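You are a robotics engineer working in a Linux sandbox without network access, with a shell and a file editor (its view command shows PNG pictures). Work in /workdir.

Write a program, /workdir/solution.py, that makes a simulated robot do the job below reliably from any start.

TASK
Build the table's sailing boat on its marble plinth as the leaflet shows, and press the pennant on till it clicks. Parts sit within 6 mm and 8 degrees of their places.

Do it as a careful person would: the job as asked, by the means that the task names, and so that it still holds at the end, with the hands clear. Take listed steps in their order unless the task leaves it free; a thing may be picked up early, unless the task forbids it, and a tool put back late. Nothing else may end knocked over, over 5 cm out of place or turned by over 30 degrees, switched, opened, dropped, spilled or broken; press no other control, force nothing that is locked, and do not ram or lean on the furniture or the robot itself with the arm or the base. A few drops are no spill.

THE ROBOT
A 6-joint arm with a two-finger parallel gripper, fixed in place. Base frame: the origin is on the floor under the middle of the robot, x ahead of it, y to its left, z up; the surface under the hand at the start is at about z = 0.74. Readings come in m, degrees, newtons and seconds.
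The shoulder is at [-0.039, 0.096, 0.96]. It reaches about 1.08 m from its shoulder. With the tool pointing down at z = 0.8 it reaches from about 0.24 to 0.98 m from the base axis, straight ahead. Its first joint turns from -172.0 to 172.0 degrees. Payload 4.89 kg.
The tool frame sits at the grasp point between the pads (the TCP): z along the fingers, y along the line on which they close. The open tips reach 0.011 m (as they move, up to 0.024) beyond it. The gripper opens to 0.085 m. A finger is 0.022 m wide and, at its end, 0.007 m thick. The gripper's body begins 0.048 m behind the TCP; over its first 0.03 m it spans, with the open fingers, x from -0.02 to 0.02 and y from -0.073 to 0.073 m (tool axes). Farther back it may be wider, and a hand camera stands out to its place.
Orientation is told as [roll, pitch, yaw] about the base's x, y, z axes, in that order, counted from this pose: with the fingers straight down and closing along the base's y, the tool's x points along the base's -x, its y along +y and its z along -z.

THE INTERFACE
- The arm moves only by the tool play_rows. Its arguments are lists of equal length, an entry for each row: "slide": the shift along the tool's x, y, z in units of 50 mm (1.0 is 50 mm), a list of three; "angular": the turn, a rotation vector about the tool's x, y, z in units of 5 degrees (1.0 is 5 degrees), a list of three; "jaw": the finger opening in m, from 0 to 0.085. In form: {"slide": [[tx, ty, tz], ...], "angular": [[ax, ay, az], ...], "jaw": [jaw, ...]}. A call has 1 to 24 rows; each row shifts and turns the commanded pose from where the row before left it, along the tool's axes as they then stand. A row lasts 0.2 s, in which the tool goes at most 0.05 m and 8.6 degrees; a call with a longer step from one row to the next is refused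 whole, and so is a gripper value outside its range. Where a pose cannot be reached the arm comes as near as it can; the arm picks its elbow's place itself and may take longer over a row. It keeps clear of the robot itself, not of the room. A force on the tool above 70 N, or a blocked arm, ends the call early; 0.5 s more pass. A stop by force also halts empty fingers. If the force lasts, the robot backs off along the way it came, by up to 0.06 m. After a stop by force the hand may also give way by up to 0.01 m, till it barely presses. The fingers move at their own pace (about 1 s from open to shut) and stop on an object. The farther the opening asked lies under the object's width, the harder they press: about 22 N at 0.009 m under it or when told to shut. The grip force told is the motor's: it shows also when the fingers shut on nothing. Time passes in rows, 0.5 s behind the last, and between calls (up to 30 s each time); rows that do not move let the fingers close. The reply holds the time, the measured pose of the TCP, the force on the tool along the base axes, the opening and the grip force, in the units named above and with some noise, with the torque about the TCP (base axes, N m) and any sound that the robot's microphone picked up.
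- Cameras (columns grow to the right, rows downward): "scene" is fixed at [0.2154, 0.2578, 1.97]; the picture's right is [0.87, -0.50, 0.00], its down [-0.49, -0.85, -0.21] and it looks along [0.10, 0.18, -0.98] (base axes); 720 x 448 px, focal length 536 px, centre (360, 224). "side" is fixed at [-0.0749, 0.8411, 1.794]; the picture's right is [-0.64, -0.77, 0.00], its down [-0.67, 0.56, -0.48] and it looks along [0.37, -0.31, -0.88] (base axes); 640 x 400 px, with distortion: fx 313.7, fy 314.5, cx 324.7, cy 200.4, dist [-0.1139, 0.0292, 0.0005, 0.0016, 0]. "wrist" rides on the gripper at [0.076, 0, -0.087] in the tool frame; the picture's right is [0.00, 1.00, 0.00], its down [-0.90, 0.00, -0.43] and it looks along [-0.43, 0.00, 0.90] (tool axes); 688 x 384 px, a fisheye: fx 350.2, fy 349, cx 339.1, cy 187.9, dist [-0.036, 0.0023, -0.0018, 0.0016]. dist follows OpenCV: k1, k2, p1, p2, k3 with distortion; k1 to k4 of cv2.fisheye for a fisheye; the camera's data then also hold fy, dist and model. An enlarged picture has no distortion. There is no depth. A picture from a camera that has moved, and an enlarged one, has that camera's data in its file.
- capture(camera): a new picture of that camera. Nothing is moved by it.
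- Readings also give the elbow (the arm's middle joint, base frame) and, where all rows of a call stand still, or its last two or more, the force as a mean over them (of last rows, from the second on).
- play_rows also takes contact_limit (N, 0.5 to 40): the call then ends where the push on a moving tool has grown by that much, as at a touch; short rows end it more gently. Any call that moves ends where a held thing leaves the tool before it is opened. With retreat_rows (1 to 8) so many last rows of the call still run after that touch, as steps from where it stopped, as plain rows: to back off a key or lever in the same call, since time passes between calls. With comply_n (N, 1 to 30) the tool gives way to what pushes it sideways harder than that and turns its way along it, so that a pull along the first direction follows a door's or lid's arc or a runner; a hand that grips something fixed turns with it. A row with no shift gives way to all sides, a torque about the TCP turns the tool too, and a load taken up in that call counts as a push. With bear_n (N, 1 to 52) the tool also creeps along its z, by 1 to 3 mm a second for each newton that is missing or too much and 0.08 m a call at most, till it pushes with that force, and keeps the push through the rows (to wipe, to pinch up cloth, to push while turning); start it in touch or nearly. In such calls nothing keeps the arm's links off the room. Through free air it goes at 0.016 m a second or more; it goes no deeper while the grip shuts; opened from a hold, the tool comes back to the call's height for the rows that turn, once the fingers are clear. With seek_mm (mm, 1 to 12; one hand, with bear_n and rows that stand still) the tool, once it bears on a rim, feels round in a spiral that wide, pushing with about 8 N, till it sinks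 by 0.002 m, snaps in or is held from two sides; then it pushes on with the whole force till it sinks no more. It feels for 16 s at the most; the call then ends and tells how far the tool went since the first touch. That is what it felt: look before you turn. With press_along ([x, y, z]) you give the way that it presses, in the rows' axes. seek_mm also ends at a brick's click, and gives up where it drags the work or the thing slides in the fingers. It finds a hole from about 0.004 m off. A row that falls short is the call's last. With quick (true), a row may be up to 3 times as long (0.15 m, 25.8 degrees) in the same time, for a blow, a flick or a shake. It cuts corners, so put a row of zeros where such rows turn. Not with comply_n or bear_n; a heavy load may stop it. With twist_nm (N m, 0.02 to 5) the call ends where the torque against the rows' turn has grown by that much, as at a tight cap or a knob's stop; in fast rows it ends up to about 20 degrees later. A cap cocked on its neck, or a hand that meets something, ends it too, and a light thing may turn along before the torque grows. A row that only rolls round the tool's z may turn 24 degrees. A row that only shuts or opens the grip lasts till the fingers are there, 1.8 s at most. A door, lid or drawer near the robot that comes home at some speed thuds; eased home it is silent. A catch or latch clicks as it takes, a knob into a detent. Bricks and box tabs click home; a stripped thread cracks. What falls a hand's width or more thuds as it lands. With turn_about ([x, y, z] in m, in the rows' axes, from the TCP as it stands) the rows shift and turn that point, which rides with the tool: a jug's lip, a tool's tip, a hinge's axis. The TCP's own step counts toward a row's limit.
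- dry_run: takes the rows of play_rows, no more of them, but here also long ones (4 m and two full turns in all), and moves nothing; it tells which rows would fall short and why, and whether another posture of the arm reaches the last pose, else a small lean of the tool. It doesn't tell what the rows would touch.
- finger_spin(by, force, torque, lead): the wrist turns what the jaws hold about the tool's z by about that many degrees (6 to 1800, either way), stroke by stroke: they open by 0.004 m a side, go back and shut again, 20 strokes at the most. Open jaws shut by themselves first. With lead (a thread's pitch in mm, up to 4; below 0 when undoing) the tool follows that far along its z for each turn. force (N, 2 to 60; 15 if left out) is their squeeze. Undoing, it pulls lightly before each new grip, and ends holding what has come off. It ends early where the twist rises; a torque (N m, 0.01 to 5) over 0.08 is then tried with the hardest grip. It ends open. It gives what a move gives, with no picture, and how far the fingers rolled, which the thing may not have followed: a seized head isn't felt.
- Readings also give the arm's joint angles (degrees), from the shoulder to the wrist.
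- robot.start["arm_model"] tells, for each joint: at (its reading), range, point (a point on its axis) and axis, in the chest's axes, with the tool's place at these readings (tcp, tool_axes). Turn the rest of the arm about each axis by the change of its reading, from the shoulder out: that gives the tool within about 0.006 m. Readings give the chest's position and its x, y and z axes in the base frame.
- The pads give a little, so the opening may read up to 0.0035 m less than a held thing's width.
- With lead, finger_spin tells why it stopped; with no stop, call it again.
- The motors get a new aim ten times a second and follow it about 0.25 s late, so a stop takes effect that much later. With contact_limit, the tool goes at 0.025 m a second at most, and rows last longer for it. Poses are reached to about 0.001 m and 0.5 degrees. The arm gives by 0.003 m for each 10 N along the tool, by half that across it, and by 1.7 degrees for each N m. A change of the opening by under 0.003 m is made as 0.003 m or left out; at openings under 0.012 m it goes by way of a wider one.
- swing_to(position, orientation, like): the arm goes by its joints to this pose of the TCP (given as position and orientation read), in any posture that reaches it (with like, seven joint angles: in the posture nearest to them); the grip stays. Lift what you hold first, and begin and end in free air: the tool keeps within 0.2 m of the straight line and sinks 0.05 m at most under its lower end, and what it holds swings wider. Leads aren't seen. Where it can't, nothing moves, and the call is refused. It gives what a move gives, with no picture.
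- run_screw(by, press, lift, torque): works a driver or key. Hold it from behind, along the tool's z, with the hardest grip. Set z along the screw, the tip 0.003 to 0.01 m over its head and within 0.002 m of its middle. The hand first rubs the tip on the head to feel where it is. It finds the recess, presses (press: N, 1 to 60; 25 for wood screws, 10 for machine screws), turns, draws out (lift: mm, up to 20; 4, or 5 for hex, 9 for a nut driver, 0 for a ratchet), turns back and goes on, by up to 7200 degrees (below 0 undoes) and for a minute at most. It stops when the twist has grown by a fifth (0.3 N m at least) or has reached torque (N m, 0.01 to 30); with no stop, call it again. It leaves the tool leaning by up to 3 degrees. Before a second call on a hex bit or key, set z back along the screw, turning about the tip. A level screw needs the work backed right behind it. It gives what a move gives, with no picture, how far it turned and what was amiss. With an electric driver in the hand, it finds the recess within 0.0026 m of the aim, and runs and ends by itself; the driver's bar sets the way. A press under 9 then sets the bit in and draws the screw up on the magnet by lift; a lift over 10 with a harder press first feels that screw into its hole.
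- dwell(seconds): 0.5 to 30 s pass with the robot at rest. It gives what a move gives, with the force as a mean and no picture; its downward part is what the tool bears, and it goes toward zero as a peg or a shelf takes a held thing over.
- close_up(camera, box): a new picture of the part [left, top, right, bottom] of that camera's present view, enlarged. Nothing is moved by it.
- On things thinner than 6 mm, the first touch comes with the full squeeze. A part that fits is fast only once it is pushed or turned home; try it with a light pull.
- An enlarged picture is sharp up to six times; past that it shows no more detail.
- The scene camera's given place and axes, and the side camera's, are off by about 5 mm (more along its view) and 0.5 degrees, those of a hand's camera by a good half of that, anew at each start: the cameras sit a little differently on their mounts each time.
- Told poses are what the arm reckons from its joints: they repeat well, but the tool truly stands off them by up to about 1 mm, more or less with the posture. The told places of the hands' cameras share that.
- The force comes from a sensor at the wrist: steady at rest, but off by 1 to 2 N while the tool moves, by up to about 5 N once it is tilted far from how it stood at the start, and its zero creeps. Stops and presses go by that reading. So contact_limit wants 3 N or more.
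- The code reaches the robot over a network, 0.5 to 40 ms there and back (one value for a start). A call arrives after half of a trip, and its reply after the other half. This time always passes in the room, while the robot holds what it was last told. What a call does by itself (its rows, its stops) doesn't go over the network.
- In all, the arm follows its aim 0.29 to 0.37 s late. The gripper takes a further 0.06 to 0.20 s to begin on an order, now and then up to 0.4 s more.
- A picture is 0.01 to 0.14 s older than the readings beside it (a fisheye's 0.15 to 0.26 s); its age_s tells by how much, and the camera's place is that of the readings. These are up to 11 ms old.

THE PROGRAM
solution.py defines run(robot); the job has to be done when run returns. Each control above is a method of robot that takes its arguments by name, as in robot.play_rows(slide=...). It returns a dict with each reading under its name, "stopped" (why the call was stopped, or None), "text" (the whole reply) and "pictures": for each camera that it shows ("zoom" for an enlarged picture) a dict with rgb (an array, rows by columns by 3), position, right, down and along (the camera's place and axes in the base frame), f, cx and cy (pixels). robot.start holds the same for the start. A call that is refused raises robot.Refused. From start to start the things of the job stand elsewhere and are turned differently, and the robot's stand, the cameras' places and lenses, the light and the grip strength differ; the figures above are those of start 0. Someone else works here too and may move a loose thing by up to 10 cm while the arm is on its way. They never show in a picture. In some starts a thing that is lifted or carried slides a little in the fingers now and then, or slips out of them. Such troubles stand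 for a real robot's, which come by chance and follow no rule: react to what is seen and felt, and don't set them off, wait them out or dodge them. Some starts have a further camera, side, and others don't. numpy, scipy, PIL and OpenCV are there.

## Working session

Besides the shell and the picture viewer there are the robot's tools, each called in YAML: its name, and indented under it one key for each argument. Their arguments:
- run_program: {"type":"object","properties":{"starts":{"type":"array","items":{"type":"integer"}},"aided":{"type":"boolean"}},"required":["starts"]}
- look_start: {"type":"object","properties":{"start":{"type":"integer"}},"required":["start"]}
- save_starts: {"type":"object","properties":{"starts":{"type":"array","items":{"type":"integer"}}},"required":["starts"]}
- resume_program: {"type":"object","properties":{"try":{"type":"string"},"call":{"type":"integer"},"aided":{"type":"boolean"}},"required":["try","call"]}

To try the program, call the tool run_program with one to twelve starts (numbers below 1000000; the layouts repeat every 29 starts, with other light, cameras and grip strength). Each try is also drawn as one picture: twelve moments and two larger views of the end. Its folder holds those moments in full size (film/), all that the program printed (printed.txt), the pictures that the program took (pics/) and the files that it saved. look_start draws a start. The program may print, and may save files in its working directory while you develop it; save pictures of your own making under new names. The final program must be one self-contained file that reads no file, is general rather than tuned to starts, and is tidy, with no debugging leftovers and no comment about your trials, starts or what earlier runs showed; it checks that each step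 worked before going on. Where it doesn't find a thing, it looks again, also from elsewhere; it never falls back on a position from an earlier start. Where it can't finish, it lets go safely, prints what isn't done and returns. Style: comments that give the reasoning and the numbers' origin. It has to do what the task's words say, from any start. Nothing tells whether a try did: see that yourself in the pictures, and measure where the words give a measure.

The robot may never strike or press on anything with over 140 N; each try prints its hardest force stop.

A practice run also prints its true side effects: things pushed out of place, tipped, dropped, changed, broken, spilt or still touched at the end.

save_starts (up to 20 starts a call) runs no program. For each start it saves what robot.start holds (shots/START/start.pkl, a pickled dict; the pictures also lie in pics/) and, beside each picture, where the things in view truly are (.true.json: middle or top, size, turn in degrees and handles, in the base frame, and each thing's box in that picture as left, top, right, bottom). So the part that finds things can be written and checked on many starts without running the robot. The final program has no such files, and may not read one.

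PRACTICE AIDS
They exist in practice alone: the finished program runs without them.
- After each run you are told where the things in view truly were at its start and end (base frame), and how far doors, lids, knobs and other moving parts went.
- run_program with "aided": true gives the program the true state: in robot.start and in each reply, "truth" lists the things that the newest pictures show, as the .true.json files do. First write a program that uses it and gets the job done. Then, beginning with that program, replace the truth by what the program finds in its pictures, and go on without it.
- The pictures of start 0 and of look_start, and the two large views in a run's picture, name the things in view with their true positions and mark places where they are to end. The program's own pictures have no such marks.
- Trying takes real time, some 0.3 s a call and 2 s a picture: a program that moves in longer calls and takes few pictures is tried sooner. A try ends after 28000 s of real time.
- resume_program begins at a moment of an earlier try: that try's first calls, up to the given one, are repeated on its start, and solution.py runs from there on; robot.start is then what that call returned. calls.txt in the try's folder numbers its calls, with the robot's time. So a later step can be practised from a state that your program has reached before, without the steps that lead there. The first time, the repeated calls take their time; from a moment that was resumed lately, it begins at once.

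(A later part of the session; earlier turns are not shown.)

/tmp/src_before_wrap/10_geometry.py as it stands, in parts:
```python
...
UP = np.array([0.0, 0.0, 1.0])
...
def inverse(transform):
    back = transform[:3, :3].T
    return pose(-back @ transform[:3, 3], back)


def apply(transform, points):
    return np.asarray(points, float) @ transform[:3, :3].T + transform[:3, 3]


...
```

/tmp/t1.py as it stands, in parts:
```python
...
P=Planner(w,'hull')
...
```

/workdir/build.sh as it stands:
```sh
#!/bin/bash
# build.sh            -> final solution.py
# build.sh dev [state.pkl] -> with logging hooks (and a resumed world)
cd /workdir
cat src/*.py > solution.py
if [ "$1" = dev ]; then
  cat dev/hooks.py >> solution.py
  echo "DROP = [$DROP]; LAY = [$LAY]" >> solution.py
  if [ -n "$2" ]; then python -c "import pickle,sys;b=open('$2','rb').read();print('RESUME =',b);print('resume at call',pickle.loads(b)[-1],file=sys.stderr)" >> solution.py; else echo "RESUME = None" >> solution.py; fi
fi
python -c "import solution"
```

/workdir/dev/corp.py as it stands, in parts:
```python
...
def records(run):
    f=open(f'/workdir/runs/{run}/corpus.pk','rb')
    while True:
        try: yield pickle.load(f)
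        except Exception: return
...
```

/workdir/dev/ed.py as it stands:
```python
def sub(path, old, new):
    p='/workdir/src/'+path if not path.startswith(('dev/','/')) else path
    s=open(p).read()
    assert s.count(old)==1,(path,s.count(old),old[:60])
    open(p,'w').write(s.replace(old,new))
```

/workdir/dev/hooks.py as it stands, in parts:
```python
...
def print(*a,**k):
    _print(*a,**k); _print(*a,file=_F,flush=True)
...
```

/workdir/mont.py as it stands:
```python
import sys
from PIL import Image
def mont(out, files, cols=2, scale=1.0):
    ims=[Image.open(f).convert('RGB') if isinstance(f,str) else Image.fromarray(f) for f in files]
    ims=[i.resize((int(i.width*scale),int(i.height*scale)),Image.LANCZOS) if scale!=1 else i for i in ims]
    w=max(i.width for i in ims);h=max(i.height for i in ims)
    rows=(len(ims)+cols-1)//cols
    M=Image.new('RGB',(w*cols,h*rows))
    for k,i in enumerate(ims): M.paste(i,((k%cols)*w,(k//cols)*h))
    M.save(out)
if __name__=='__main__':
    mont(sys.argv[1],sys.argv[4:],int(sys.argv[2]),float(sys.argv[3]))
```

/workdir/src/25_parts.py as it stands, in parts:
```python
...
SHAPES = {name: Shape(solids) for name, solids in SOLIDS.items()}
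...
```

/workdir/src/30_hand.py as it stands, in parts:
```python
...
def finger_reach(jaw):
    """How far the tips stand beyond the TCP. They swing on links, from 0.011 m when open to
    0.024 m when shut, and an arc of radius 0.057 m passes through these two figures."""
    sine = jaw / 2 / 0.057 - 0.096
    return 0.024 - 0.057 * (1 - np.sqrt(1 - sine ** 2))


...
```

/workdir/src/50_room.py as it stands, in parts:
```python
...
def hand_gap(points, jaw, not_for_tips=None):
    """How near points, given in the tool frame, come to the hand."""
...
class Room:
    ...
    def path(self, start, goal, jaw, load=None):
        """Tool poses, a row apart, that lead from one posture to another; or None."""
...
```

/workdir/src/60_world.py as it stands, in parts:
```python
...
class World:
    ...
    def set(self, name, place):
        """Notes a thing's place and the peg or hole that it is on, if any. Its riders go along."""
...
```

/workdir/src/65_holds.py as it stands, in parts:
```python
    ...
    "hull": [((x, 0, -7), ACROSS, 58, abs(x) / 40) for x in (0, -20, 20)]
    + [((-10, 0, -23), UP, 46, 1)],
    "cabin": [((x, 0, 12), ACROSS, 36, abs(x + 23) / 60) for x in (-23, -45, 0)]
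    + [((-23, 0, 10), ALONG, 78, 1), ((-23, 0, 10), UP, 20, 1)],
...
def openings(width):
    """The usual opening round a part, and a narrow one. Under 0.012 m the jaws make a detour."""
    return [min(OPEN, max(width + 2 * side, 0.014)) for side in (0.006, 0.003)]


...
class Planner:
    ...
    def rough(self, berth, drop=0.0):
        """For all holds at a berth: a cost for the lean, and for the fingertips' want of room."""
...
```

```bash
cd /workdir && cat >> /tmp/t1.py <<'EOF'
print('===')
idx=np.flatnonzero(np.isfinite(P.rough(s))); print(len(idx), {round(x,3):int((P.widths[idx]==x).sum()) for x in set(P.widths)})
name='hull'
for index in idx[np.argsort((P.costs+P.rough(s))[idx])][:12]:
    back, width = inverse(P.tools[index]), P.widths[index]
    points = apply(back, SHAPES[name].cloud)
    x, y, z = apply(back, SHAPES[name].fine_cloud).T
    inside = np.minimum(0.011 - np.abs(x), 0.019 - np.abs(z - finger_reach(width) + 0.019))
    gripped = y[(inside > 0.0015) & (np.abs(y) < width / 2 + 0.001)]
    print(width,P.tools[index][:3,3]*1000,P.tools[index][:3,2],hand_gap(points, width + 0.003)*1000,[hand_gap(points + (0, 0, way), openings(width)[1])*1000 for way in (0.015, 0.03)],np.any(np.abs(np.abs(y[inside > -0.0015]) - width / 2 - 0.01) < 0.0095),np.ptp(gripped)*1000 if len(gripped) else None)
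EOF
python /tmp/t1.py | sed -n '/===/,$p'; grep -n "hand_boxes" -A22 src/32_arm_model.py | head -50
```

```text
===
369 {np.float64(0.058): 0, np.float64(0.046): 369}
0.046 [-10.  -10.2 -23. ] [ 0.  1. -0.] -2.0 [3.0000005364418034, 3.000000769272447] False 46.0
0.046 [-10.  -10.2 -23. ] [ 0.  1. -0.] -2.0 [3.0000005364418034, 3.000000769272447] False 46.0
0.046 [-10.  -14.2 -23. ] [ 0.  1. -0.] 0.457869194607172 [3.0000005364418034, 3.000000769272447] False 46.0
0.046 [-10.  -14.2 -23. ] [ 0.  1. -0.] 0.457869194607172 [3.0000005364418034, 3.000000769272447] False 46.0
0.046 [-12.5 -14.  -23. ] [ 0.2  1.  -0. ] -2.0 [3.0000005364418034, 3.000000769272447] False 46.0
0.046 [-12.5 -14.  -23. ] [ 0.2  1.  -0. ] -2.0 [3.0000005364418034, 3.000000769272447] False 46.0
0.046 [-14.  -10.2 -23. ] [ 0.  1. -0.] -2.0 [2.7117450420778564, 3.000000769272447] True 46.0
0.046 [-14.  -10.2 -23. ] [ 0.  1. -0.] -2.0 [2.7117450420778564, 3.000000769272447] True 46.0
0.046 [ -7.5 -14.  -23. ] [-0.2  1.  -0. ] -0.5910758688137205 [3.0000005364418034, 3.000000769272447] False 46.0
0.046 [ -7.5 -14.  -23. ] [-0.2  1.  -0. ] -0.5910758688137205 [3.0000005364418034, 3.000000769272447] False 46.0
0.046 [ -6.  -10.2 -23. ] [ 0.  1. -0.] -2.0 [3.0000005364418034, 3.000000536441807] False 46.0
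0.046 [ -6.  -10.2 -23. ] [ 0.  1. -0.] -2.0 [3.0000005364418034, 3.000000536441807] False 46.0
77:def hand_boxes(jaw_mm):
78-    """Boxes round the hand in the tool frame: their middles and half sizes, for the side y > 0."""
79-    half, tip = jaw_mm / 2, finger_reach(jaw_mm / 1000) * 1000
80-    spans = np.array([
81-        [(-11, 11), (half, half + 7.5), (tip - 38, tip)],           # the pad
82-        [(-8, 8), (half, half + 11), (tip - 38, tip - 7)],          # its backing, in two steps
83-        [(-8, 8), (half, half + 16), (tip - 38, tip - 15)],
84-        [(-14, 14), (half, half + 24), (tip - 52, tip - 28)],       # the knuckles
85-        [(-20, 20), (min(half, half / 2 + 6), half + 31), (tip - 72, tip - 38)],
86-        [(-20, 20), (-64, 64), (-102, -48)],                        # the palm and the links
87-        [(60, 104), (-17, 17), (-122, -77)],                        # the camera
88-        [(30, 75), (-8, 8), (-146, -100)],                          # its bracket
89-        [(-58, -30), (-18, 18), (-137, -83)],                       # the box at the back
90-    ], float) / 1000
91-    return spans.mean(2), np.ptp(spans, axis=2) / 2
92-
93-
```

```bash
cd /workdir && sed -i 's/\[idx\])\]\[:12\]/[idx])][:140]/' /tmp/t1.py && python /tmp/t1.py | sed -n '/===/,$p' | awk '!s[$0]++' | grep -v " -2.0 " | cut -c1-140 | head -40; grep -n BOX_DOUBT src/32_arm_model.py
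```

```text
===
369 {np.float64(0.058): 0, np.float64(0.046): 369}
0.046 [-10.  -14.2 -23. ] [ 0.  1. -0.] 0.457869194607172 [3.0000005364418034, 3.000000769272447] False 46.0
0.046 [ -7.5 -14.  -23. ] [-0.2  1.  -0. ] -0.5910758688137205 [3.0000005364418034, 3.000000769272447] False 46.0
0.046 [-14.  -14.2 -23. ] [ 0.  1. -0.] 0.0 [3.0000005364418034, 3.000000769272447] True 46.0
0.046 [ -6.  -14.2 -23. ] [ 0.  1. -0.] 0.457869194607172 [3.0000005364418034, 3.000000769272447] False 46.0
0.046 [-11.5 -14.7 -23. ] [-0.2  1.  -0. ] -0.5910758688137205 [3.0000005364418034, 3.000000769272447] True 46.0
0.046 [-10.  -17.2 -23. ] [ 0.  1. -0.] 0.49999935925006905 [3.0000005364418034, 3.0000007692724506] False 46.0
0.046 [-13. -17. -23.] [ 0.2  1.  -0. ] -0.467333570038582 [3.0000005364418034, 3.0352874142418633] False 46.0
0.046 [-13. -17. -23.] [ 0.2  1.  -0. ] -0.4673335700385794 [3.0000005364418034, 3.0352874142418633] False 46.0
0.046 [ -7. -17. -23.] [-0.2  1.  -0. ] 0.49999935925006905 [3.0000005364418034, 3.000000769272447] False 46.0
0.046 [-14.  -17.2 -23. ] [ 0.  1. -0.] 0.0 [3.0000005364418034, 3.060000769272448] True 46.0
0.046 [ -6.  -17.2 -23. ] [ 0.  1. -0.] 0.49999935925006905 [3.0000005364418034, 3.0000007692724506] False 46.0
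0.046 [-17.  -14.2 -23. ] [ 0.  1. -0.] 0.0 [3.0000005364418034, 3.000000769272447] True 46.0
0.046 [-17.  -14.2 -23. ] [ 0.  1. -0.] 0.0 [3.0000005364418034, 3.0000007692724435] True 46.0
0.046 [ -3.  -14.2 -23. ] [ 0.  1. -0.] 0.457869194607172 [3.0000005364418034, 3.000000769272447] False 46.0
0.046 [ -9.1 -17.7 -23. ] [ 0.2  1.  -0. ] 0.1995968399611486 [3.0000005364418034, 3.0316480985969156] False 46.0
0.046 [ -9.1 -17.7 -23. ] [ 0.2  1.  -0. ] 0.1995968399611495 [3.0000005364418034, 3.0316480985969156] False 46.0
0.046 [-16.9 -16.3 -23. ] [ 0.2  1.  -0. ] -1.1029901831717621 [3.0000005364418034, 3.000000769272447] True 46.0
0.046 [-16.9 -16.3 -23. ] [ 0.2  1.  -0. ] -1.1029901831717601 [3.0000005364418034, 3.000000769272447] True 46.0
0.046 [-10.9 -17.7 -23. ] [-0.2  1.  -0. ] 0.0 [3.0000005364418034, 3.0000007692724506] True 46.0
0.046 [-10.9 -17.7 -23. ] [-0.2  1.  -0. ] 0.0 [3.0000005364418034, 3.000000769272447] True 46.0
0.046 [ -3.1 -16.3 -23. ] [-0.2  1.  -0. ] 0.09982356699704022 [3.0000005364418034, 3.000000769272447] False 46.0
0.046 [-14.4 -15.2 -23. ] [-0.2  1.  -0. ] -0.5910758688137171 [3.0000005364418034, 3.000000769272447] True 46.0
0.046 [ -7.9 -17.6 -23. ] [-0.3  0.9 -0. ] -1.7551956829276165 [3.0000005364418034, 3.000000769272447] True 46.0
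0.046 [-17.  -17.2 -23. ] [ 0.  1. -0.] 0.0 [3.0000005364418034, 3.120000769272449] True 46.0
0.046 [ -3.  -17.2 -23. ] [ 0.  1. -0.] 0.49999935925006905 [3.0000005364418034, 3.0000007692724506] False 46.0
0.046 [ -3.  -17.2 -23. ] [ 0.  1. -0.] 0.4999993592500725 [3.000000536441807, 3.0000007692724537] False 46.0
0.046 [ -6.1 -18.2 -23. ] [ 0.2  1.  -0. ] 0.49999935925006905 [3.0000005364418034, 3.0316480985969156] False 46.0
0.046 [ -6.1 -18.2 -23. ] [ 0.2  1.  -0. ] 0.4999993592500725 [3.000000536441807, 3.0316480985969196] False 46.0
0.046 [-19.9 -15.8 -23. ] [ 0.2  1.  -0. ] -1.261000972754769 [3.0000005364418034, 3.000000769272447] True 46.0
0.046 [-13.9 -18.2 -23. ] [-0.2  1.  -0. ] 0.0 [3.0000005364418034, 3.060000769272448] True 46.0
73:BOX_DOUBT = np.array([0, 0, 0, 1, 2, 2, 3, 3, 3]) / 1000
```

```bash
cd /workdir/dev && cat > /tmp/e2.py <<'EOF'
from ed import sub
sub('65_holds.py', '''    + [((-10, 0, -23), UP, 46, 1)],
''', '''    + [((-10, y, -23), UP, 46, 1) for y in (-7, 7)],
''')
EOF
PYTHONPATH=.:$PYTHONPATH python /tmp/e2.py && cd .. && ./build.sh && python /tmp/t1.py | sed -n '1,/---/p'; grep -a "hull" runs/042_start117/log.txt | sed -n 20,60p | cut -c1-170
```

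```text
0 1.0 roll None 0.37
   route (np.float64(0.058), 'plinth', array([506.2, 420.3, 816. ]), np.float64(1.0)) 1.3
1 0.41 roll None 0.01
   route (np.float64(0.046), None, array([168.6, 523.6, 768.8]), np.float64(0.07)) 1.63
2 0.41 roll None 0.02
   route (np.float64(0.046), None, array([168.6, 493.7, 768.8]), np.float64(0.07)) 1.65
3 0.07 roll None 0.01
   route (np.float64(0.046), None, array([168.6, 523.6, 768.8]), np.float64(0.07)) 1.31
4 0.07 roll None 0.02
   route (np.float64(0.046), None, array([168.6, 493.7, 768.8]), np.float64(0.07)) 1.3
5 -0.94 roll None 0.01
   route None 1.87
6 -0.94 roll None 0.02
   route None 1.67
---
[ 28    67]    presence hull 0.29/1.0
[ 28    67]    fit#39 hull q=0.16 d=0.87 moved [ 0.9  -0.42 -0.95] [-0.03 -1.22  0.53] err [-2.51 15.78 -1.66]
[ 28    67]    presence hull 0.24/1.0
[ 28    67]    fit#40 hull q=0.06 d=0.88 moved [-0.16  0.21  3.29] [-0.05 -0.88  0.06] err [ 1.83  9.4  -3.18]
[ 28    67]   presence hull 0.14/1.0, hull 0.53/1.0
[ 41    95] build hull
[ 42    95]  presence plin 0.67/0.6, asse 0.73/1.0, asse 0.74/1.0, hull 0.67/1.0, cabi 0.71/1.0, life 0.36/1.0, rudd 0.47/1.0, whee 0.00/0.0
[ 42    95]  pick hull
[ 46   102]   fit#64 hull q=0.95 d=0.00 moved [-0.55 -0.16  0.02] [ 0.03 -0.09 -0.01] err [0.96 0.11 0.11]
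[ 63   122]   fit#65 hull q=0.94 d=0.00 moved [ 0.09  0.72 -0.56] [ 0.09 -0.1   0.06] err [ 1.01 -0.2  -0.17]
Trying again, as the hull has slipped out of the fingers.
[ 64   124]  find hull
[ 68   130]   fit#67 hull q=0.68 d=0.49 moved [ 3.85 -0.47 -0.84] [-0.   -0.08  0.04] err [3.31 5.02 1.36]
[ 68   130]   fit#68 hull q=0.40 d=0.71 moved [ 1.02  0.92 -1.98] [ 0.   -0.07 -0.03] err [ 6.28 -7.94  1.36]
[ 68   130]   fit#69 hull q=0.22 d=0.74 moved [-0.72  0.51 -7.59] [ 0.04 -1.24 -0.09] err [ 8.68 -8.14 -0.21]
[ 68   130]   presence hull 0.45/1.0, hull 0.43/1.0, hull 0.09/1.0
[ 68   130]   identify hull
[ 71   138]    fit#70 hull q=0.15 d=0.82 moved [ 0.55 -0.44 -0.76] [ 0.03  0.14 -0.07] err [3.   4.06 1.43]
[ 71   138]    presence hull 0.33/1.0
[ 71   138]    fit#71 hull q=0.10 d=0.88 moved [ 2.28 -0.9   2.09] [ 0.05 -1.46 -0.66] err [3.18 8.52 1.36]
[ 71   138]    presence hull 0.30/1.0
[ 71   138]    fit#72 hull q=0.13 d=0.92 moved [ 0.2  -0.41 -5.46] [ 0.02  0.59 -0.04] err [-0.66  1.38 -0.19]
[ 71   138]    presence hull 0.06/1.0
[ 71   138]    fit#73 hull q=0.11 d=0.93 moved [ 1.47  0.35 -4.07] [ 0.07 -1.92 -0.13] err [ 7.59 -8.36 -0.19]
[ 71   138]    presence hull 0.04/1.0
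[ 71   138]    fit#74 hull q=0.03 d=0.93 moved [0.05 0.17 0.  ] [-0.    0.    0.37] err [-12.79   5.13   3.  ]
[ 74   144]    presence hull -0.22/1.0, hull 0.33/1.0
[ 74   144]    fit#75 hull q=0.71 d=0.67 moved [-7.97 -0.2   6.09] [19.27 -4.69  4.11] err [ 0.02 -0.56  2.33]
[ 74   144]    presence hull 0.21/1.0, hull 0.18/1.0
[ 74   144]    fit#76 hull q=0.24 d=0.85 moved [ 0.52 -5.61  2.08] [ -6.    -1.08 -11.25] err [ 18.94 -24.01  25.54]
[ 74   144]    presence hull 0.25/1.0, hull 0.12/1.0
[ 74   144]    fit#77 hull q=0.72 d=0.63 moved [ -2.28  15.72 -11.53] [-31.28  -1.27 -11.22] err [-0.26 -0.2   2.29]
[ 74   144]    presence hull 0.21/1.0, hull 0.18/1.0
[ 74   144]    fit#78 hull q=0.38 d=0.87 moved [-2.51  0.21  6.24] [-16.28  -1.77   0.09] err [-10.52   0.53  14.55]
[ 74   144]    presence hull 0.10/1.0, hull 0.05/1.0
[ 74   144]    fit#79 hull q=0.22 d=0.93 moved [-1.91  4.5   0.47] [-3.82  1.37 12.31] err [-28.66  20.13  39.84]
[ 74   144]   presence hull 0.14/1.0, hull 0.05/1.0, hull 0.21/1.0, hull 0.18/1.0
[ 74   144]   identify hull
[ 77   152]    fit#80 hull q=0.09 d=0.89 moved [-1.96  0.35  0.68] [-0.01  0.75 -0.4 ] err [5.41 2.39 1.36]
[ 77   152]    presence hull 0.29/1.0
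[ 77   152]    fit#81 hull q=0.13 d=0.92 moved [-0.24 -0.06  0.05] [ 0.12 -1.63 -0.73] err [-1.33  8.85  1.35]
```

```bash
cd /workdir && grep -a "hull" runs/042_start117/log.txt | sed -n 61,100p | cut -c1-170; ls runs/042_start117/f07*.jpg runs/042_start117/f08*.jpg
```

```text
[ 77   152]    presence hull 0.32/1.0
[ 77   152]    fit#82 hull q=0.01 d=0.97 moved [-0.64 -0.05 -1.01] [ 0.01  0.3  -0.01] err [-15.09   8.94  -0.21]
[ 77   152]    presence hull 0.03/1.0
[ 77   152]    fit#83 hull q=0.08 d=0.94 moved [ 0.13  0.37 -5.06] [-0.03  0.81  0.06] err [-5.03  3.95 -0.2 ]
[ 77   152]    presence hull 0.04/1.0
[ 77   152]    fit#84 hull q=0.06 d=0.92 moved [-0.05  2.62  0.  ] [ 0.02 -0.    0.46] err [ 0.87 -6.09  3.  ]
[ 80   158]    presence hull -0.21/1.0, hull 0.32/1.0
[ 80   158]    fit#85 hull q=0.44 d=0.84 moved [-9.34  1.64 13.65] [-22.62  -4.04  -5.22] err [-7.64  9.74 -0.35]
[ 80   158]    presence hull 0.21/1.0, hull 0.16/1.0
[ 80   158]    fit#86 hull q=0.49 d=0.81 moved [-0.85 -3.68 -8.06] [27.59 -3.9  12.19] err [-6.64 11.68 -1.04]
[ 80   158]    presence hull 0.27/1.0, hull 0.20/1.0
[ 80   158]    fit#87 hull q=0.73 d=0.60 moved [ 5.68  3.45 10.56] [18.79 -4.96  4.4 ] err [ 1.04  0.   -0.89]
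[ 80   158]    presence hull 0.21/1.0, hull 0.17/1.0
[ 80   158]    fit#88 hull q=0.51 d=0.85 moved [-4.31 -4.27 -5.73] [-28.35  -1.58 -10.17] err [ 3.91  0.6  -3.39]
[ 80   158]    presence hull 0.28/1.0, hull 0.21/1.0
[ 80   158]    fit#89 hull q=0.69 d=0.61 moved [  3.77 -17.99   2.8 ] [ 45.34  10.01 -10.92] err [ 1.    0.25 -1.34]
[ 80   158]   presence hull 0.21/1.0, hull 0.18/1.0, hull 0.21/1.0, hull 0.17/1.0
[ 81   158]  presence plin 0.68/0.0, asse 0.00/0.0, asse 0.75/1.0, cabi 0.71/1.0, life 0.12/0.0, rudd 0.00/0.0, whee 0.00/0.0, hull 0.50/0.1
[ 81   158]  pick hull
[ 85   170]   fit#90 hull q=0.87 d=0.36 moved [ 0.13 -1.14 -0.81] [-0.18  0.11  0.  ] err [ 0.4  -0.69  0.2 ]
[ 98   189]   fit#91 hull q=0.05 d=0.91 moved [0.24 0.26 0.52] [ 0.18 -1.18  0.32] err [  1.9  -20.42  13.68]
[ 98   189]   fit#92 hull q=0.05 d=0.91 moved [0.24 0.25 0.52] [ 0.18 -1.18  0.31] err [  1.9  -20.42  13.68]
[102   195]   fit#93 hull q=0.05 d=0.91 moved [0.4  0.8  0.65] [ 2.29 -1.43 -0.34] err [ 15.81 -19.     7.61]
[102   195]   fit#94 hull q=0.05 d=0.91 moved [0.4  0.8  0.65] [ 2.29 -1.43 -0.34] err [ 15.81 -19.     7.61]
[102   195]   fit#95 hull q=0.04 d=0.93 moved [ 0.47  0.88 -0.08] [ 0.3  -0.78 -0.91] err [  9.11 -19.82   3.85]
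[102   195]   fit#96 hull q=0.02 d=0.95 moved [ 0.02 -0.21  0.41] [-1.34 -1.22  0.57] err [ 14.62 -11.59   7.43]
[102   195]   fit#97 hull q=0.03 d=0.94 moved [-0.07 -1.07  0.15] [-1.68  0.24 -0.15] err [ 15.18 -28.01   8.3 ]
[102   195]   fit#98 hull q=0.04 d=0.93 moved [ 0.11 -0.27 -0.51] [-0.35 -0.68  0.4 ] err [ 13.6  -18.32   6.9 ]
[102   195]   fit#99 hull q=0.04 d=0.94 moved [ 0.32 -0.35 -0.08] [-0.03 -0.1  -1.07] err [  6.82 -17.93   2.91]
[102   195]   fit#100 hull q=0.03 d=0.95 moved [ 0.16  0.97 -0.75] [ 1.65 -0.69 -0.27] err [  9.51 -10.01   4.47]
[102   195]   fit#101 hull q=0.03 d=0.94 moved [0.48 0.46 0.33] [-0.43 -1.21 -0.41] err [ 10.92 -25.31   4.75]
[102   195]   fit#102 hull q=0.03 d=0.94 moved [ 0.12  0.35 -0.94] [ 0.23 -0.21 -0.44] err [ 19.68 -22.44  10.55]
[102   195]   fit#103 hull q=0.04 d=0.93 moved [-0.12 -0.07 -0.43] [-0.87 -0.05  0.49] err [ 13.24 -21.96   7.15]
[102   195]   fit#104 hull q=0.04 d=0.94 moved [ 0.13 -0.3  -0.29] [-0.21 -0.81 -0.14] err [ 17.83 -13.82   9.29]
[102   195]   fit#105 hull q=0.03 d=0.94 moved [ 0.08 -0.05 -0.  ] [-0.79 -0.01 -0.42] err [ 17.65 -29.53   9.47]
[102   195]   fit#106 hull q=0.03 d=0.94 moved [ 0.11 -0.08  0.32] [-0.75 -0.42  0.03] err [ 10.13 -14.18   4.98]
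[102   195]   fit#107 hull q=0.03 d=0.94 moved [ 0.21 -1.44  1.42] [ 0.5  -0.1  -0.58] err [  4.46 -13.71   1.67]
[102   195]   fit#108 hull q=0.03 d=0.94 moved [-0.13  0.98  0.17] [ 0.29 -0.66  0.87] err [ 6.36 -5.7   3.  ]
[102   195]   fit#109 hull q=0.02 d=0.95 moved [0.23 0.68 0.71] [ 1.97 -0.83  0.74] err [  6.71 -21.15   2.73]
[102   195]   fit#110 hull q=0.04 d=0.93 moved [-0.04  0.47  0.97] [-1.02 -0.    0.27] err [ 24.19 -21.8   13.41]
runs/042_start117/f070_hull.jpg
runs/042_start117/f071_hull.jpg
runs/042_start117/f072_hull.jpg
runs/042_start117/f073_hull.jpg
runs/042_start117/f074_hull.jpg
runs/042_start117/f075_hull.jpg
runs/042_start117/f076_hull.jpg
runs/042_start117/f077_hull.jpg
runs/042_start117/f078_hull.jpg
runs/042_start117/f079_hull.jpg
runs/042_start117/f080_hull.jpg
runs/042_start117/f081_hull.jpg
runs/042_start117/f082_hull.jpg
runs/042_start117/f083_hull.jpg
runs/042_start117/f084_hull.jpg
runs/042_start117/f085_hull.jpg
runs/042_start117/f086_hull.jpg
runs/042_start117/f087_hull.jpg
runs/042_start117/f088_hull.jpg
runs/042_start117/f089_hull.jpg
```

```bash
cd /workdir && python mont.py /tmp/m.jpg 2 0.7 runs/042_start117/f087_hull.jpg runs/042_start117/f090_hull.jpg runs/042_start117/f075_hull.jpg runs/042_start117/f070_hull.jpg; cat > /tmp/t2.py <<'EOF'
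import sys; sys.path.insert(0,'/workdir/dev')
from corp import *
np.set_printoptions(precision=3,suppress=True)
for r in records('042_start117'):
    if r['n'] in (75,87,90): print(r['n'], r['new'], r['truth'], apply(r['new'],SHAPES['hull'].corners)[:,2].min())
EOF
cd dev; PYTHONPATH=.:$PYTHONPATH python /tmp/t2.py
```

```text
75 [[ 0.661  0.088  0.745  0.601]
 [-0.75   0.076  0.657  0.489]
 [ 0.001 -0.993  0.116  0.772]
 [ 0.     0.     0.     1.   ]] {'name': 'boat hull', 'centre': [0.59, 0.48, 0.768], 'size': [0.32, 0.058, 0.062], 'yaw': -48.0, 'tilt': 83, 'foot_top_z': [0.735, 0.801], 'call': 74} 0.7418681014555266
87 [[ 0.664  0.077  0.744  0.602]
 [-0.748  0.075  0.66   0.49 ]
 [-0.005 -0.994  0.108  0.769]
 [ 0.     0.     0.     1.   ]] {'name': 'boat hull', 'centre': [0.59, 0.48, 0.768], 'size': [0.32, 0.058, 0.062], 'yaw': -48.0, 'tilt': 83, 'foot_top_z': [0.735, 0.801], 'call': 80} 0.7388183941745207
90 [[ 0.663  0.075  0.745  0.602]
 [-0.749  0.073  0.659  0.489]
 [-0.005 -0.994  0.105  0.77 ]
 [ 0.     0.     0.     1.   ]] {'name': 'boat hull', 'centre': [0.59, 0.48, 0.768], 'size': [0.32, 0.058, 0.062], 'yaw': -48.0, 'tilt': 83, 'foot_top_z': [0.735, 0.801], 'call': 85} 0.7399455927262822
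```

View /tmp/m.jpg

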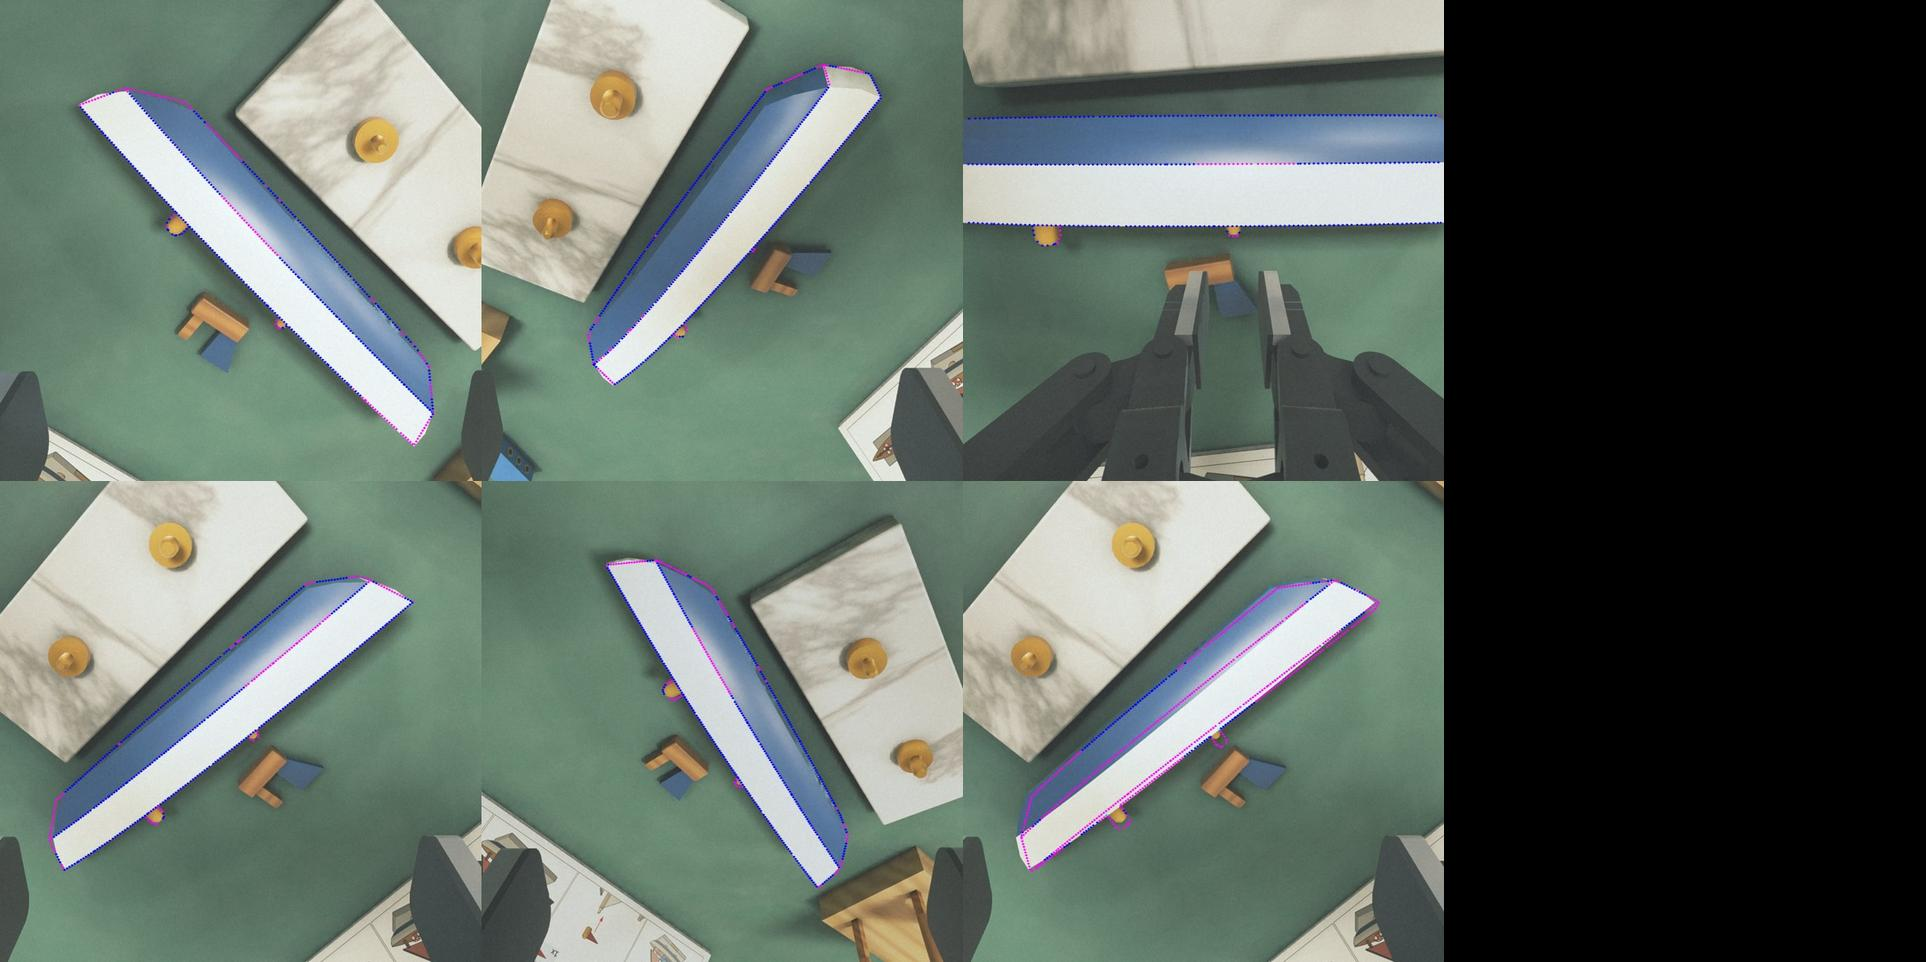

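```bash
cd /workdir && cat src/45_search.py; grep -n "DOUBT\|GOOD_FIT\|def sound\|def merit" -A1 src/40_fit.py | head -50
```

```text
# --------------------------------------------------------------------------- searching

TONE_SPREAD = np.array([0.11, 0.12, 0.16])      # how much a paint's tone varies with the light


class Evidence:
    """How much better each paint explains each pixel than the things that are known already."""

    def __init__(self, picture, known, radius, distance):
        # About 22 pixels to a thing's radius show its form and keep the search quick.
        self.picture = picture.reduced(min(1.0, 22 * distance / picture.focus / radius))
        columns, rows = self.picture.size
        pixels = np.indices((columns, rows)).T.reshape(-1, 2)
        bodies = [*known, *picture.hand]
        _, body, _, paint = self.picture.trace(pixels, bodies)
        paint = paint.reshape(rows, columns)
        # Nothing is read from the hand, nor from the leaflet, whose drawings show the very parts.
        unread = [k for k, (other, _) in enumerate(bodies) if other is SHAPES["leaflet"]]
        blind = np.isin(body, unread).reshape(rows, columns) | (paint == PAINT["hand"])
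        self.seen = ~(grown(blind, 1) | self.picture.hidden)

        tones, ceiling = tone(self.picture.rgb), self.picture.ceiling

        def likeness(colours):
            return np.exp(-0.5 * np.sum(((tones - tone(colours)) / TONE_SPREAD) ** 2, -1) ** 0.7)

        # A bright side that is overexposed loses its colour, so it is compared as it would show.
        colours = np.array(list(PAINTS.values()))
        overexposed = np.any(self.picture.rgb > 0.96 * ceiling, axis=2)
        match = np.array([likeness(colour) for colour in colours], np.float32)
        for one, colour in zip(match[1:], colours[1:]):
            np.maximum(one, overexposed * likeness(np.minimum(1.4 * colour, ceiling)), out=one)
        # A known thing's border may lie a pixel or two off, so its paint counts a little farther.
        expected = [match[k] * grown(paint == k, 2) for k in np.unique(paint)]
        expected = np.max([match[PAINT["table"]], *expected], 0)
        self.gain = (match - expected) * self.seen
        self.strange = np.maximum(self.gain[:-1].max(0), 0)

    def stencil(self, shape, place, zoom=2):
        """The paints that the shape shows at a place (-1 for none), and the first pixel's place."""
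        points = apply(place, shape.corners)
        pixels = self.picture.project(points)
        first = np.floor(pixels.min(0)).astype(int) - 4
        size = np.minimum(np.ceil(pixels.max(0)).astype(int) + 5 - first, 400)
        canvas = np.zeros(size[::-1] * zoom, np.uint8)
        corners = np.split(((pixels - first) * zoom * 8).clip(0, 1e5).astype(np.int32),
                           shape.first_corner[1:])
        for k in np.argsort(np.maximum.reduceat(points[:, 2], shape.first_corner)):     # top last
            outline = cv2.convexHull(corners[k])
            cv2.fillConvexPoly(canvas, outline, int(shape.paints[k]) + 1, shift=3)
        return canvas[::zoom, ::zoom].astype(int) - 1, first

    def scores(self, shape, place, reach):
        """The score for each shift of the shape by up to `reach` pixels, and the pixels it shows.

        A pixel counts for the shape if its paint explains it. Unexplained pixels close round the
        shape count against it, since it then covers only a piece of something else.
        """
        paints, first = self.stencil(shape, place)
        covered = paints >= 0
        layers = [(self.gain[k], paints == k) for k in np.unique(paints[covered])]
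        layers.append((self.strange, -0.7 * (grown(covered, 3) & ~grown(covered, 1))))
        first, size = first - reach, np.array(paints.shape[::-1]) + 2 * reach
        total = sum(cv2.matchTemplate(window(layer, first, size), mask.astype(np.float32),
                                      cv2.TM_CCORR) for layer, mask in layers)
        return total, window(self.seen, first + reach, size - 2 * reach)[covered]

    def presence(self, shape, place, reach=1):
        """The mean score of the shape's visible pixels, and the share of them that is visible.

        The score is 0.3 to 0.7 where the thing is, and negative over bare cloth.
        """
        total, seen = self.scores(shape, place, reach)
        return float(total.max() / (seen.sum() + 5)), float(seen.mean())

    def shows_paint(self, shape):
        """Whether there is enough unexplained paint of the shape's colours to be a part of it."""
        return np.sum(self.gain[np.unique(shape.paints)].max(0) > 0.25) > 40

    def spots(self, shape, count):
        """The pixels round which most of the shape's paints are found."""
        found = np.maximum(self.gain[np.unique(shape.paints)].max(0), 0)
        radius = shape.radius * self.picture.focus / (self.picture.eye[2] - TABLE)
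        found = cv2.GaussianBlur(found, (0, 0), radius / 3)
        peaks = []
        for _ in range(count):
            pixel = cv2.minMaxLoc(found)[3]
            peaks.append(pixel)
            cv2.circle(found, pixel, int(radius) + 1, 0, -1)
        return np.array(peaks)

    def search(self, shape, rests, spot, reach, step):
        """Tries the shape near a spot on its support, lying in each way and at each heading.

        Returns (score, place) pairs.
        """
        picture, found = self.picture, []
        reach = int(reach * picture.focus / np.linalg.norm(spot - picture.eye)) + 2
        for rest in rests:
            for yaw in range(0, 360, step):
                place = pose(spot) @ turn("z", yaw) @ rest
                _, score, _, shift = cv2.minMaxLoc(self.scores(shape, place, reach)[0])
                middle = apply(place, shape.middle)
                moved = picture.at_height([picture.project(middle) + shift - reach], middle[2])[0]
                found.append((score, shifted(place, moved - middle)))
        return found


def search_in_space(evidences, shape, spot, reach):
    """Tries a shape near a spot at any turn, in views from several sides: (score, place) pairs."""
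    found = []
    for rotation in Rotation.random(1500, 0).as_matrix():       # one within 20 degrees of any turn
        place = pose(spot, rotation) @ pose(-shape.middle)
        total, across, pulls = 0.0, [], []
        for evidence in evidences:
            picture = evidence.picture
            pixels = int(reach * picture.focus / np.linalg.norm(spot - picture.eye)) + 1
            _, score, _, shift = cv2.minMaxLoc(evidence.scores(shape, place, pixels)[0])
            ray = picture.rays([picture.project(spot) + shift - pixels])[0]
            total += score
            across.append(np.eye(3) - np.outer(ray, ray))
            pulls.append(across[-1] @ picture.eye)
        middle = np.linalg.solve(sum(across), sum(pulls))       # where the rays come nearest
        miss = np.linalg.norm(across[0] @ middle - pulls[0])
        found.append((total / (1 + (miss / 0.005) ** 2), shifted(place, middle - spot)))
    return found


def leading(found, shape, count, apart=25):
    """The best-scoring places, leaving out those that differ little from a better one."""
    kept = []
    for _, place in sorted(found, key=itemgetter(0), reverse=True):
        centred = place @ pose(shape.middle)
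        gaps = [difference(centred, other @ pose(shape.middle)) for other in kept]
        if all(shift > shape.radius / 2 or swing > apart for shift, swing in gaps):
            kept.append(place)
            if len(kept) == count:
                break
    return kept


def grown(mask, pixels):
    return cv2.dilate(mask.astype(np.uint8), np.ones((2 * pixels + 1,) * 2, np.uint8)) > 0


def window(image, first, size):
    """A piece of an image, with zeros where it lies outside."""
    shift = np.array([[1, 0, -first[0]], [0, 1, -first[1]]], np.float32)
    return cv2.warpAffine(image.astype(np.float32, copy=False), shift, tuple(map(int, size)),
                          flags=cv2.INTER_NEAREST)


def arm_cover(joints):
    """Balls that enclose the robot but for its fingers: their middles and radii."""
    tool, links = posture(joints)
    middles, radii = arm_balls(links)
    boxes, halves = (array[5:] for array in hand_boxes(0))      # all but the fingers
    column = SHOULDER - np.outer(np.arange(0, 0.3, 0.1), UP)
    return (np.vstack([middles, column, apply(tool, boxes)]),
            np.r_[radii, [0.1] * len(column), np.linalg.norm(halves, axis=1).clip(0, 0.05)] + 0.01)


def arm_mask(picture, joints):
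    """The pixels of a fixed camera's picture that the robot may hide."""
    mask = np.zeros(picture.hidden.shape, np.uint8)
    for middle, radius in zip(*arm_cover(joints)):
        away = middle - picture.eye
        depth = away @ picture.camera[:3, 2]
        if depth > 0.1:       # a ball looks larger toward the picture's edge
            size = radius * picture.focus * np.linalg.norm(away) / depth ** 2
            cv2.circle(mask, tuple(map(int, picture.project(middle))), int(size), 1, -1)
    return mask > 0


def table_outline(picture):
    """The corners of the cloth as far as a fixed camera's picture shows it."""
    green = cv2.morphologyEx((picture.green & ~picture.hidden).astype(np.uint8), cv2.MORPH_OPEN,
                             np.ones((5, 5), np.uint8))
    _, labels, sizes, _ = cv2.connectedComponentsWithStats(green)
    areas = sizes[1:, cv2.CC_STAT_AREA]
    large = 1 + np.flatnonzero(areas > 0.15 * areas.max())       # the arm may cut the cloth in two
    return cv2.convexHull(cv2.findNonZero(np.isin(labels, large).astype(np.uint8)))[:, 0]


242:GOOD_FIT = 0.45       # true fits bear out 0.6 to 0.95 of an outline, false ones under 0.35
243:SOME_DOUBT = 0.4      # more than this is rare for a true fit
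244:MUCH_DOUBT = 0.6      # more than this says that a thing is not where it was fitted
245-
--
254:    def merit(self):
255-        return self.support - self.doubt
--
258:    def sound(self):
259:        return self.support > GOOD_FIT and self.doubt < MUCH_DOUBT
260-
```

```bash
cd /workdir && sed -n 95,342p src/40_fit.py
```

```text
        return trace(self.eye, self.rays(pixels), bodies)


def trace(eye, rays, bodies):
    """What rays meet among (shape, place) pairs: the distance, the body, its solid, its paint."""
    reach = np.full(len(rays), np.inf)
    body, solid = np.full(len(rays), -1), np.zeros(len(rays), int)
    paint = np.full(len(rays), PAINT["table"])
    for number, (shape, place) in enumerate(bodies):
        far, which = shape.cast(apply(inverse(place), eye), rays @ place[:3, :3])
        nearer = far < reach
        reach[nearer], body[nearer], solid[nearer] = far[nearer], number, which[nearer]
        paint[nearer] = shape.paints[which[nearer]]
    return reach, body, solid, paint


def in_sight(eye, points, bodies):
    """The share of the points that none of the bodies hides."""
    reach = trace(eye, unit(points - eye), bodies)[0]
    return float(np.mean(reach > np.linalg.norm(points - eye, axis=1) - 0.002))


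class Outline:
    """Points on the visible paint borders of a shape, and where one picture shows them."""

    def __init__(self, picture, shape, place, others=(), count=500):
        self.picture = picture
        edges = shape.rim(apply(inverse(place), picture.eye))
        ends = apply(place, shape.corners[edges[:, :2]])
        in_front = np.all((ends - picture.eye) @ picture.camera[:3, 2] > 0.01, axis=1)
        edges, ends = edges[in_front], ends[in_front]
        flat = picture.project(ends)
        lengths = np.minimum(np.linalg.norm(flat[:, 1] - flat[:, 0], axis=1), 3000) + 1e-9
        total = np.r_[0, np.cumsum(lengths)]
        self.spacing = np.clip(total[-1] / (2 * count), 2.0, 8.0)
        marks = np.arange(1.0, total[-1], self.spacing)
        index = np.searchsorted(total, marks) - 1
        share = ((marks - total[index]) / lengths[index])[:, None]
        edges, flat = edges[index], flat[index]
        points = shape.corners[edges[:, 0]] * (1 - share) + shape.corners[edges[:, 1]] * share
        pixels = picture.project(apply(place, points))
        normals = unit(flat[:, 1] - flat[:, 0])[:, ::-1] * (1, -1)

        # A ray to each side of a point tells whether it is in sight, and between which paints.
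        keep = picture.contains(pixels, 4)
        keep[keep] = ~picture.hidden[tuple(pixels[keep].astype(int).T[::-1])]
        edges, share, points, pixels, normals = (
            array[keep] for array in (edges, share, points, pixels, normals))
        bodies = [(shape, place), *others, *picture.hand]
        sides = [picture.trace(pixels + 1.2 * sign * normals, bodies) for sign in (-1, 1)]
        own = [(body == 0) & (solid == edges[:, 4]) for _, body, solid, _ in sides]
        normals[own[1]] *= -1
        inside = shape.paints[edges[:, 4]]
        outside = np.where(own[1], sides[0][3], sides[1][3])
        beyond = np.where(own[1], sides[0][0], sides[1][0])
        distance = np.linalg.norm(apply(place, points) - picture.eye, axis=1)
        contrast = TONES[outside] - TONES[inside]
        unknown = (outside == PAINT["table"]) & picture.past_table(pixels)
        if unknown.any():
            beside = (pixels + normals * (0.002 * picture.focus / distance)[:, None])[unknown]
            contrast[unknown] = tone(picture.sample(beside[None])[0]) - TONES[inside[unknown]]
        # Wood before wood shows only by its shading, and only where there is a gap behind it.
        faint = np.linalg.norm(contrast, axis=1) < 0.2
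        keep = ((own[0] != own[1]) & (outside != PAINT["hand"])
                & (beyond > distance + np.where(faint, 0.004, -0.0012)))
        self.edges, self.share, self.points = edges[keep], share[keep], points[keep]
        self.pixels, self.normals = pixels[keep], normals[keep]
        self.contrast, self.faint = contrast[keep], faint[keep]
        self.scale = distance[keep] / picture.focus
        lengthwise = np.argmax(shape.high - shape.low)
        self.station = ((self.points - shape.low) / (shape.high - shape.low))[:, lengthwise]
        self.found = self.pixels
        self.weight = np.zeros(len(self.points))

    def search(self, width):
        """Looks for each border up to `width` metres to either side of where it should be."""
        count = len(self.points)
        if count == 0:
            return self
        span = max(3.0, width / np.median(self.scale))
        step = max(0.5, span / 40)
        offsets = np.arange(-span - 3, span + 3.01, step)
        lines = self.pixels[:, None] + offsets[:, None] * self.normals[:, None]
        along = (self.normals[:, ::-1] * (1, -1))[:, None]
        colours = sum(self.picture.sample(lines + k * along) for k in (-1.5, 0, 1.5)) / 3
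        colours = gaussian_filter1d(colours, max(1.0, 0.7 / step), axis=1, mode="nearest")
        lag = max(1, round(1.5 / step))
        change = tone(np.roll(colours, -lag, 1)) - tone(np.roll(colours, lag, 1))
        change[(np.abs(offsets) > span) | ~self.picture.contains(lines, 2)] = 0
        size = np.maximum(np.linalg.norm(self.contrast, axis=1), 0.2)
        match = np.einsum("nsc,nc->ns", change, self.contrast / size[:, None] ** 2)
        # Glare and deep shadow take a border's colours. Right at its place, any strong one will do.
        narrow = width <= 0.001
        pale = self.faint | (narrow & (match.max(1) < 0.2))
        strong = np.where(self.faint, 0.2, 0.6)[:, None]
        match[pale] = (np.linalg.norm(change, axis=2) / strong)[pale]
        score = np.minimum(match, 0.35 + 0.3 * match) * (1 - 0.6 * (offsets / span) ** 2)
        rows, best = np.arange(count), np.clip(score.argmax(1), 2 * lag, len(offsets) - 2 * lag - 1)

        # Ratios shift a blurred border toward its dark side; the plain colours' slope does not.
        jump = unit(colours[rows, best + lag] - colours[rows, best - lag])
        slope = np.einsum("nsc,nc->ns", np.gradient(colours, axis=1), jump)
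        peak = np.where(np.abs(np.arange(len(offsets)) - best[:, None]) <= lag, slope, -1).argmax(1)
        peak = np.clip(peak, 1, len(offsets) - 2)
        before, top, after = (slope[rows, peak + k] for k in (-1, 0, 1))
        fine = np.clip((after - before) / np.maximum(2 * (2 * top - before - after), 1e-6), -1, 1)
        self.found = self.pixels + (offsets[peak] + fine * step)[:, None] * self.normals
        self.weight = np.clip((match[rows, best] - 0.1) / 0.25, 0, 1)
        self.weight[pale] *= PALE_WEIGHT * narrow
        return self

    def across(self):
        """For each point, how nearly its border runs across the main run of the clear ones."""
        normals = self.normals[~self.faint]
        return (self.normals @ np.linalg.eigh(normals.T @ normals)[1][:, 0]) ** 2

    def misfit(self, place, camera=None):
        """How far, in metres, each point lies off its border with the shape at this place."""
        pixels = self.picture.project(apply(place, self.points), camera)
        return np.sum((pixels - self.found) * self.normals, axis=1) * self.scale


def refine(outlines, misfits, step, spread, width):
    """Robust least squares: the step that makes `misfits(step)` small, given its prior spread."""
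    weight = np.concatenate([outline.weight for outline in outlines])
    tolerance = np.maximum(width / 5, np.concatenate([outline.scale for outline in outlines]) / 2)
    # Neighbouring points err alike, so eight of them count as one reading, good to 0.1 mm at best.
    weight = weight / 8 / np.maximum(tolerance, 1e-4) ** 2
    for _ in range(3):
        misfit = misfits(step)
        slopes = np.array([misfits(step + 1e-6 * way) - misfit for way in np.eye(len(step))]) / 1e-6
        weighted = slopes * weight / (1 + (misfit / tolerance) ** 2) ** 2
        step = step - np.linalg.solve(weighted @ slopes.T + np.diag(spread ** -2.0),
                                      weighted @ misfit + step / spread ** 2)
    return step


def narrowing(width):
    """Search widths from the given one down to 0.6 mm; the first is used twice, to get near."""
    return np.r_[width, np.geomspace(width, 0.0006, 1 + int(np.ceil(np.log2(width / 0.0006))))]


def spreads(shift, swing):
    """Six standard deviations, from millimetres and degrees."""
    return np.r_[np.broadcast_to(shift, 3) / 1000, np.radians(np.broadcast_to(swing, 3))]


GOOD_FIT = 0.45       # true fits bear out 0.6 to 0.95 of an outline, false ones under 0.35
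SOME_DOUBT = 0.4      # more than this is rare for a true fit
MUCH_DOUBT = 0.6      # more than this says that a thing is not where it was fitted


class Fit(namedtuple("Fit", "place support doubt proof")):
    """A fitted place, with how far the pictures speak for it and against it (each 0 to 1).

    `proof` is the length of outline that was found, less the length that is missing.
    """

    @property
    def merit(self):
        return self.support - self.doubt

    @property
    def sound(self):
        return self.support > GOOD_FIT and self.doubt < MUCH_DOUBT


def fit(pictures, shape, place, spread, others=(), width=0.004, frame=None):
    """Moves a shape till its outline lies on the borders in the pictures.

    `spread` tells how far it may be expected to move, along and about the axes of `frame` (the
    base axes at the shape's middle, if none is given).
    """
    frame = pose(apply(place, shape.middle)) if frame is None else frame
    local = inverse(frame) @ place
    step = np.zeros(8)        # the last two numbers shift a camera within its play

    def unpack(trial):
        return frame @ nudge(trial) @ local, [
            picture.camera @ pose(np.r_[trial[6:], 0] * picture.play) for picture in pictures]

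    def misfits(trial):
        moved, cameras = unpack(trial)
        return np.concatenate([one.misfit(moved, camera) for one, camera in zip(outlines, cameras)])

    for reach in narrowing(width):
        place, cameras = unpack(step)
        outlines = [Outline(picture.seen_from(camera), shape, place, others).search(reach)
                    for picture, camera in zip(pictures, cameras)]
        step = refine(outlines, misfits, step, np.r_[spread, 1, 1], reach)
    return Fit(unpack(step)[0], *judge(outlines, misfits(step)))


def judge(outlines, misfit):
    """The shares of the clear outline points that were found where they belong, and were not.

    A handful of points proves nothing either way. Long sides match wherever a thing lies along
    them, and the wheel's rim however it is turned. So the doubt is also taken among the few
    borders that run across the long sides, and in either end of the shape alone.
    """
    clear = np.concatenate([~outline.faint for outline in outlines])
    scale = np.concatenate([outline.scale for outline in outlines])
    weight = np.concatenate([outline.weight for outline in outlines])
    found = weight * (np.abs(misfit) < np.maximum(0.0004, scale))
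    missing = np.maximum(0, 1 - found / PALE_WEIGHT)
    across = np.concatenate([outline.across() for outline in outlines])
    station = np.concatenate([outline.station for outline in outlines])
    groups = clear * np.array([clear, 2 * across, station < 1 / 3, station > 2 / 3])
    length = np.concatenate([outline.spacing * outline.scale for outline in outlines])
    return (found @ clear / (clear.sum() + 10), np.max(groups @ missing / (groups.sum(1) + 10)),
            (1 - 2 * missing) @ (clear * length))


def calibrate(pictures, bodies, camera_spread, body_spread=None):
    """Finds how a camera truly sits on its mount, from its pictures of well-known shapes.

    With `body_spread`, the first body's place is refined too. Returns the camera's correction
    and that body's fit.
    """
    shape, start = bodies[0]
    frame = pose(apply(start, shape.middle))
    # Each picture may be off by a little of its own, as the arm's told poses are.
    spread = np.r_[camera_spread, spreads(1e-6, 1e-6) if body_spread is None else body_spread,
                   np.tile(spreads(0.3, 0.04), len(pictures))]
    step = np.zeros(len(spread))

    def unpack(trial):
        correction, move, *own = map(nudge, trial.reshape(-1, 6))
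        places = [frame @ move @ inverse(frame) @ start] + [place for _, place in bodies[1:]]
        return places, [picture.mount @ correction @ one for picture, one in zip(pictures, own)]

    def misfits(trial):
        places, cameras = unpack(trial)
        return np.concatenate([outline.misfit(places[body], cameras[view])
                               for outline, (view, body) in zip(outlines, pairs)])

    pairs = list(np.ndindex(len(pictures), len(bodies)))
    for reach in narrowing(0.016):
        places, cameras = unpack(step)
        moved = [(body[0], place) for body, place in zip(bodies, places)]
        for picture, camera in zip(pictures, cameras):
            picture.camera = camera
        outlines = [Outline(pictures[view], *moved[body], moved[:body] + moved[body + 1:])
                    .search(reach) for view, body in pairs]
        step = refine(outlines, misfits, step, spread, reach)
    return nudge(step[:6]), Fit(unpack(step)[0][0], *judge(outlines, misfits(step)))
```

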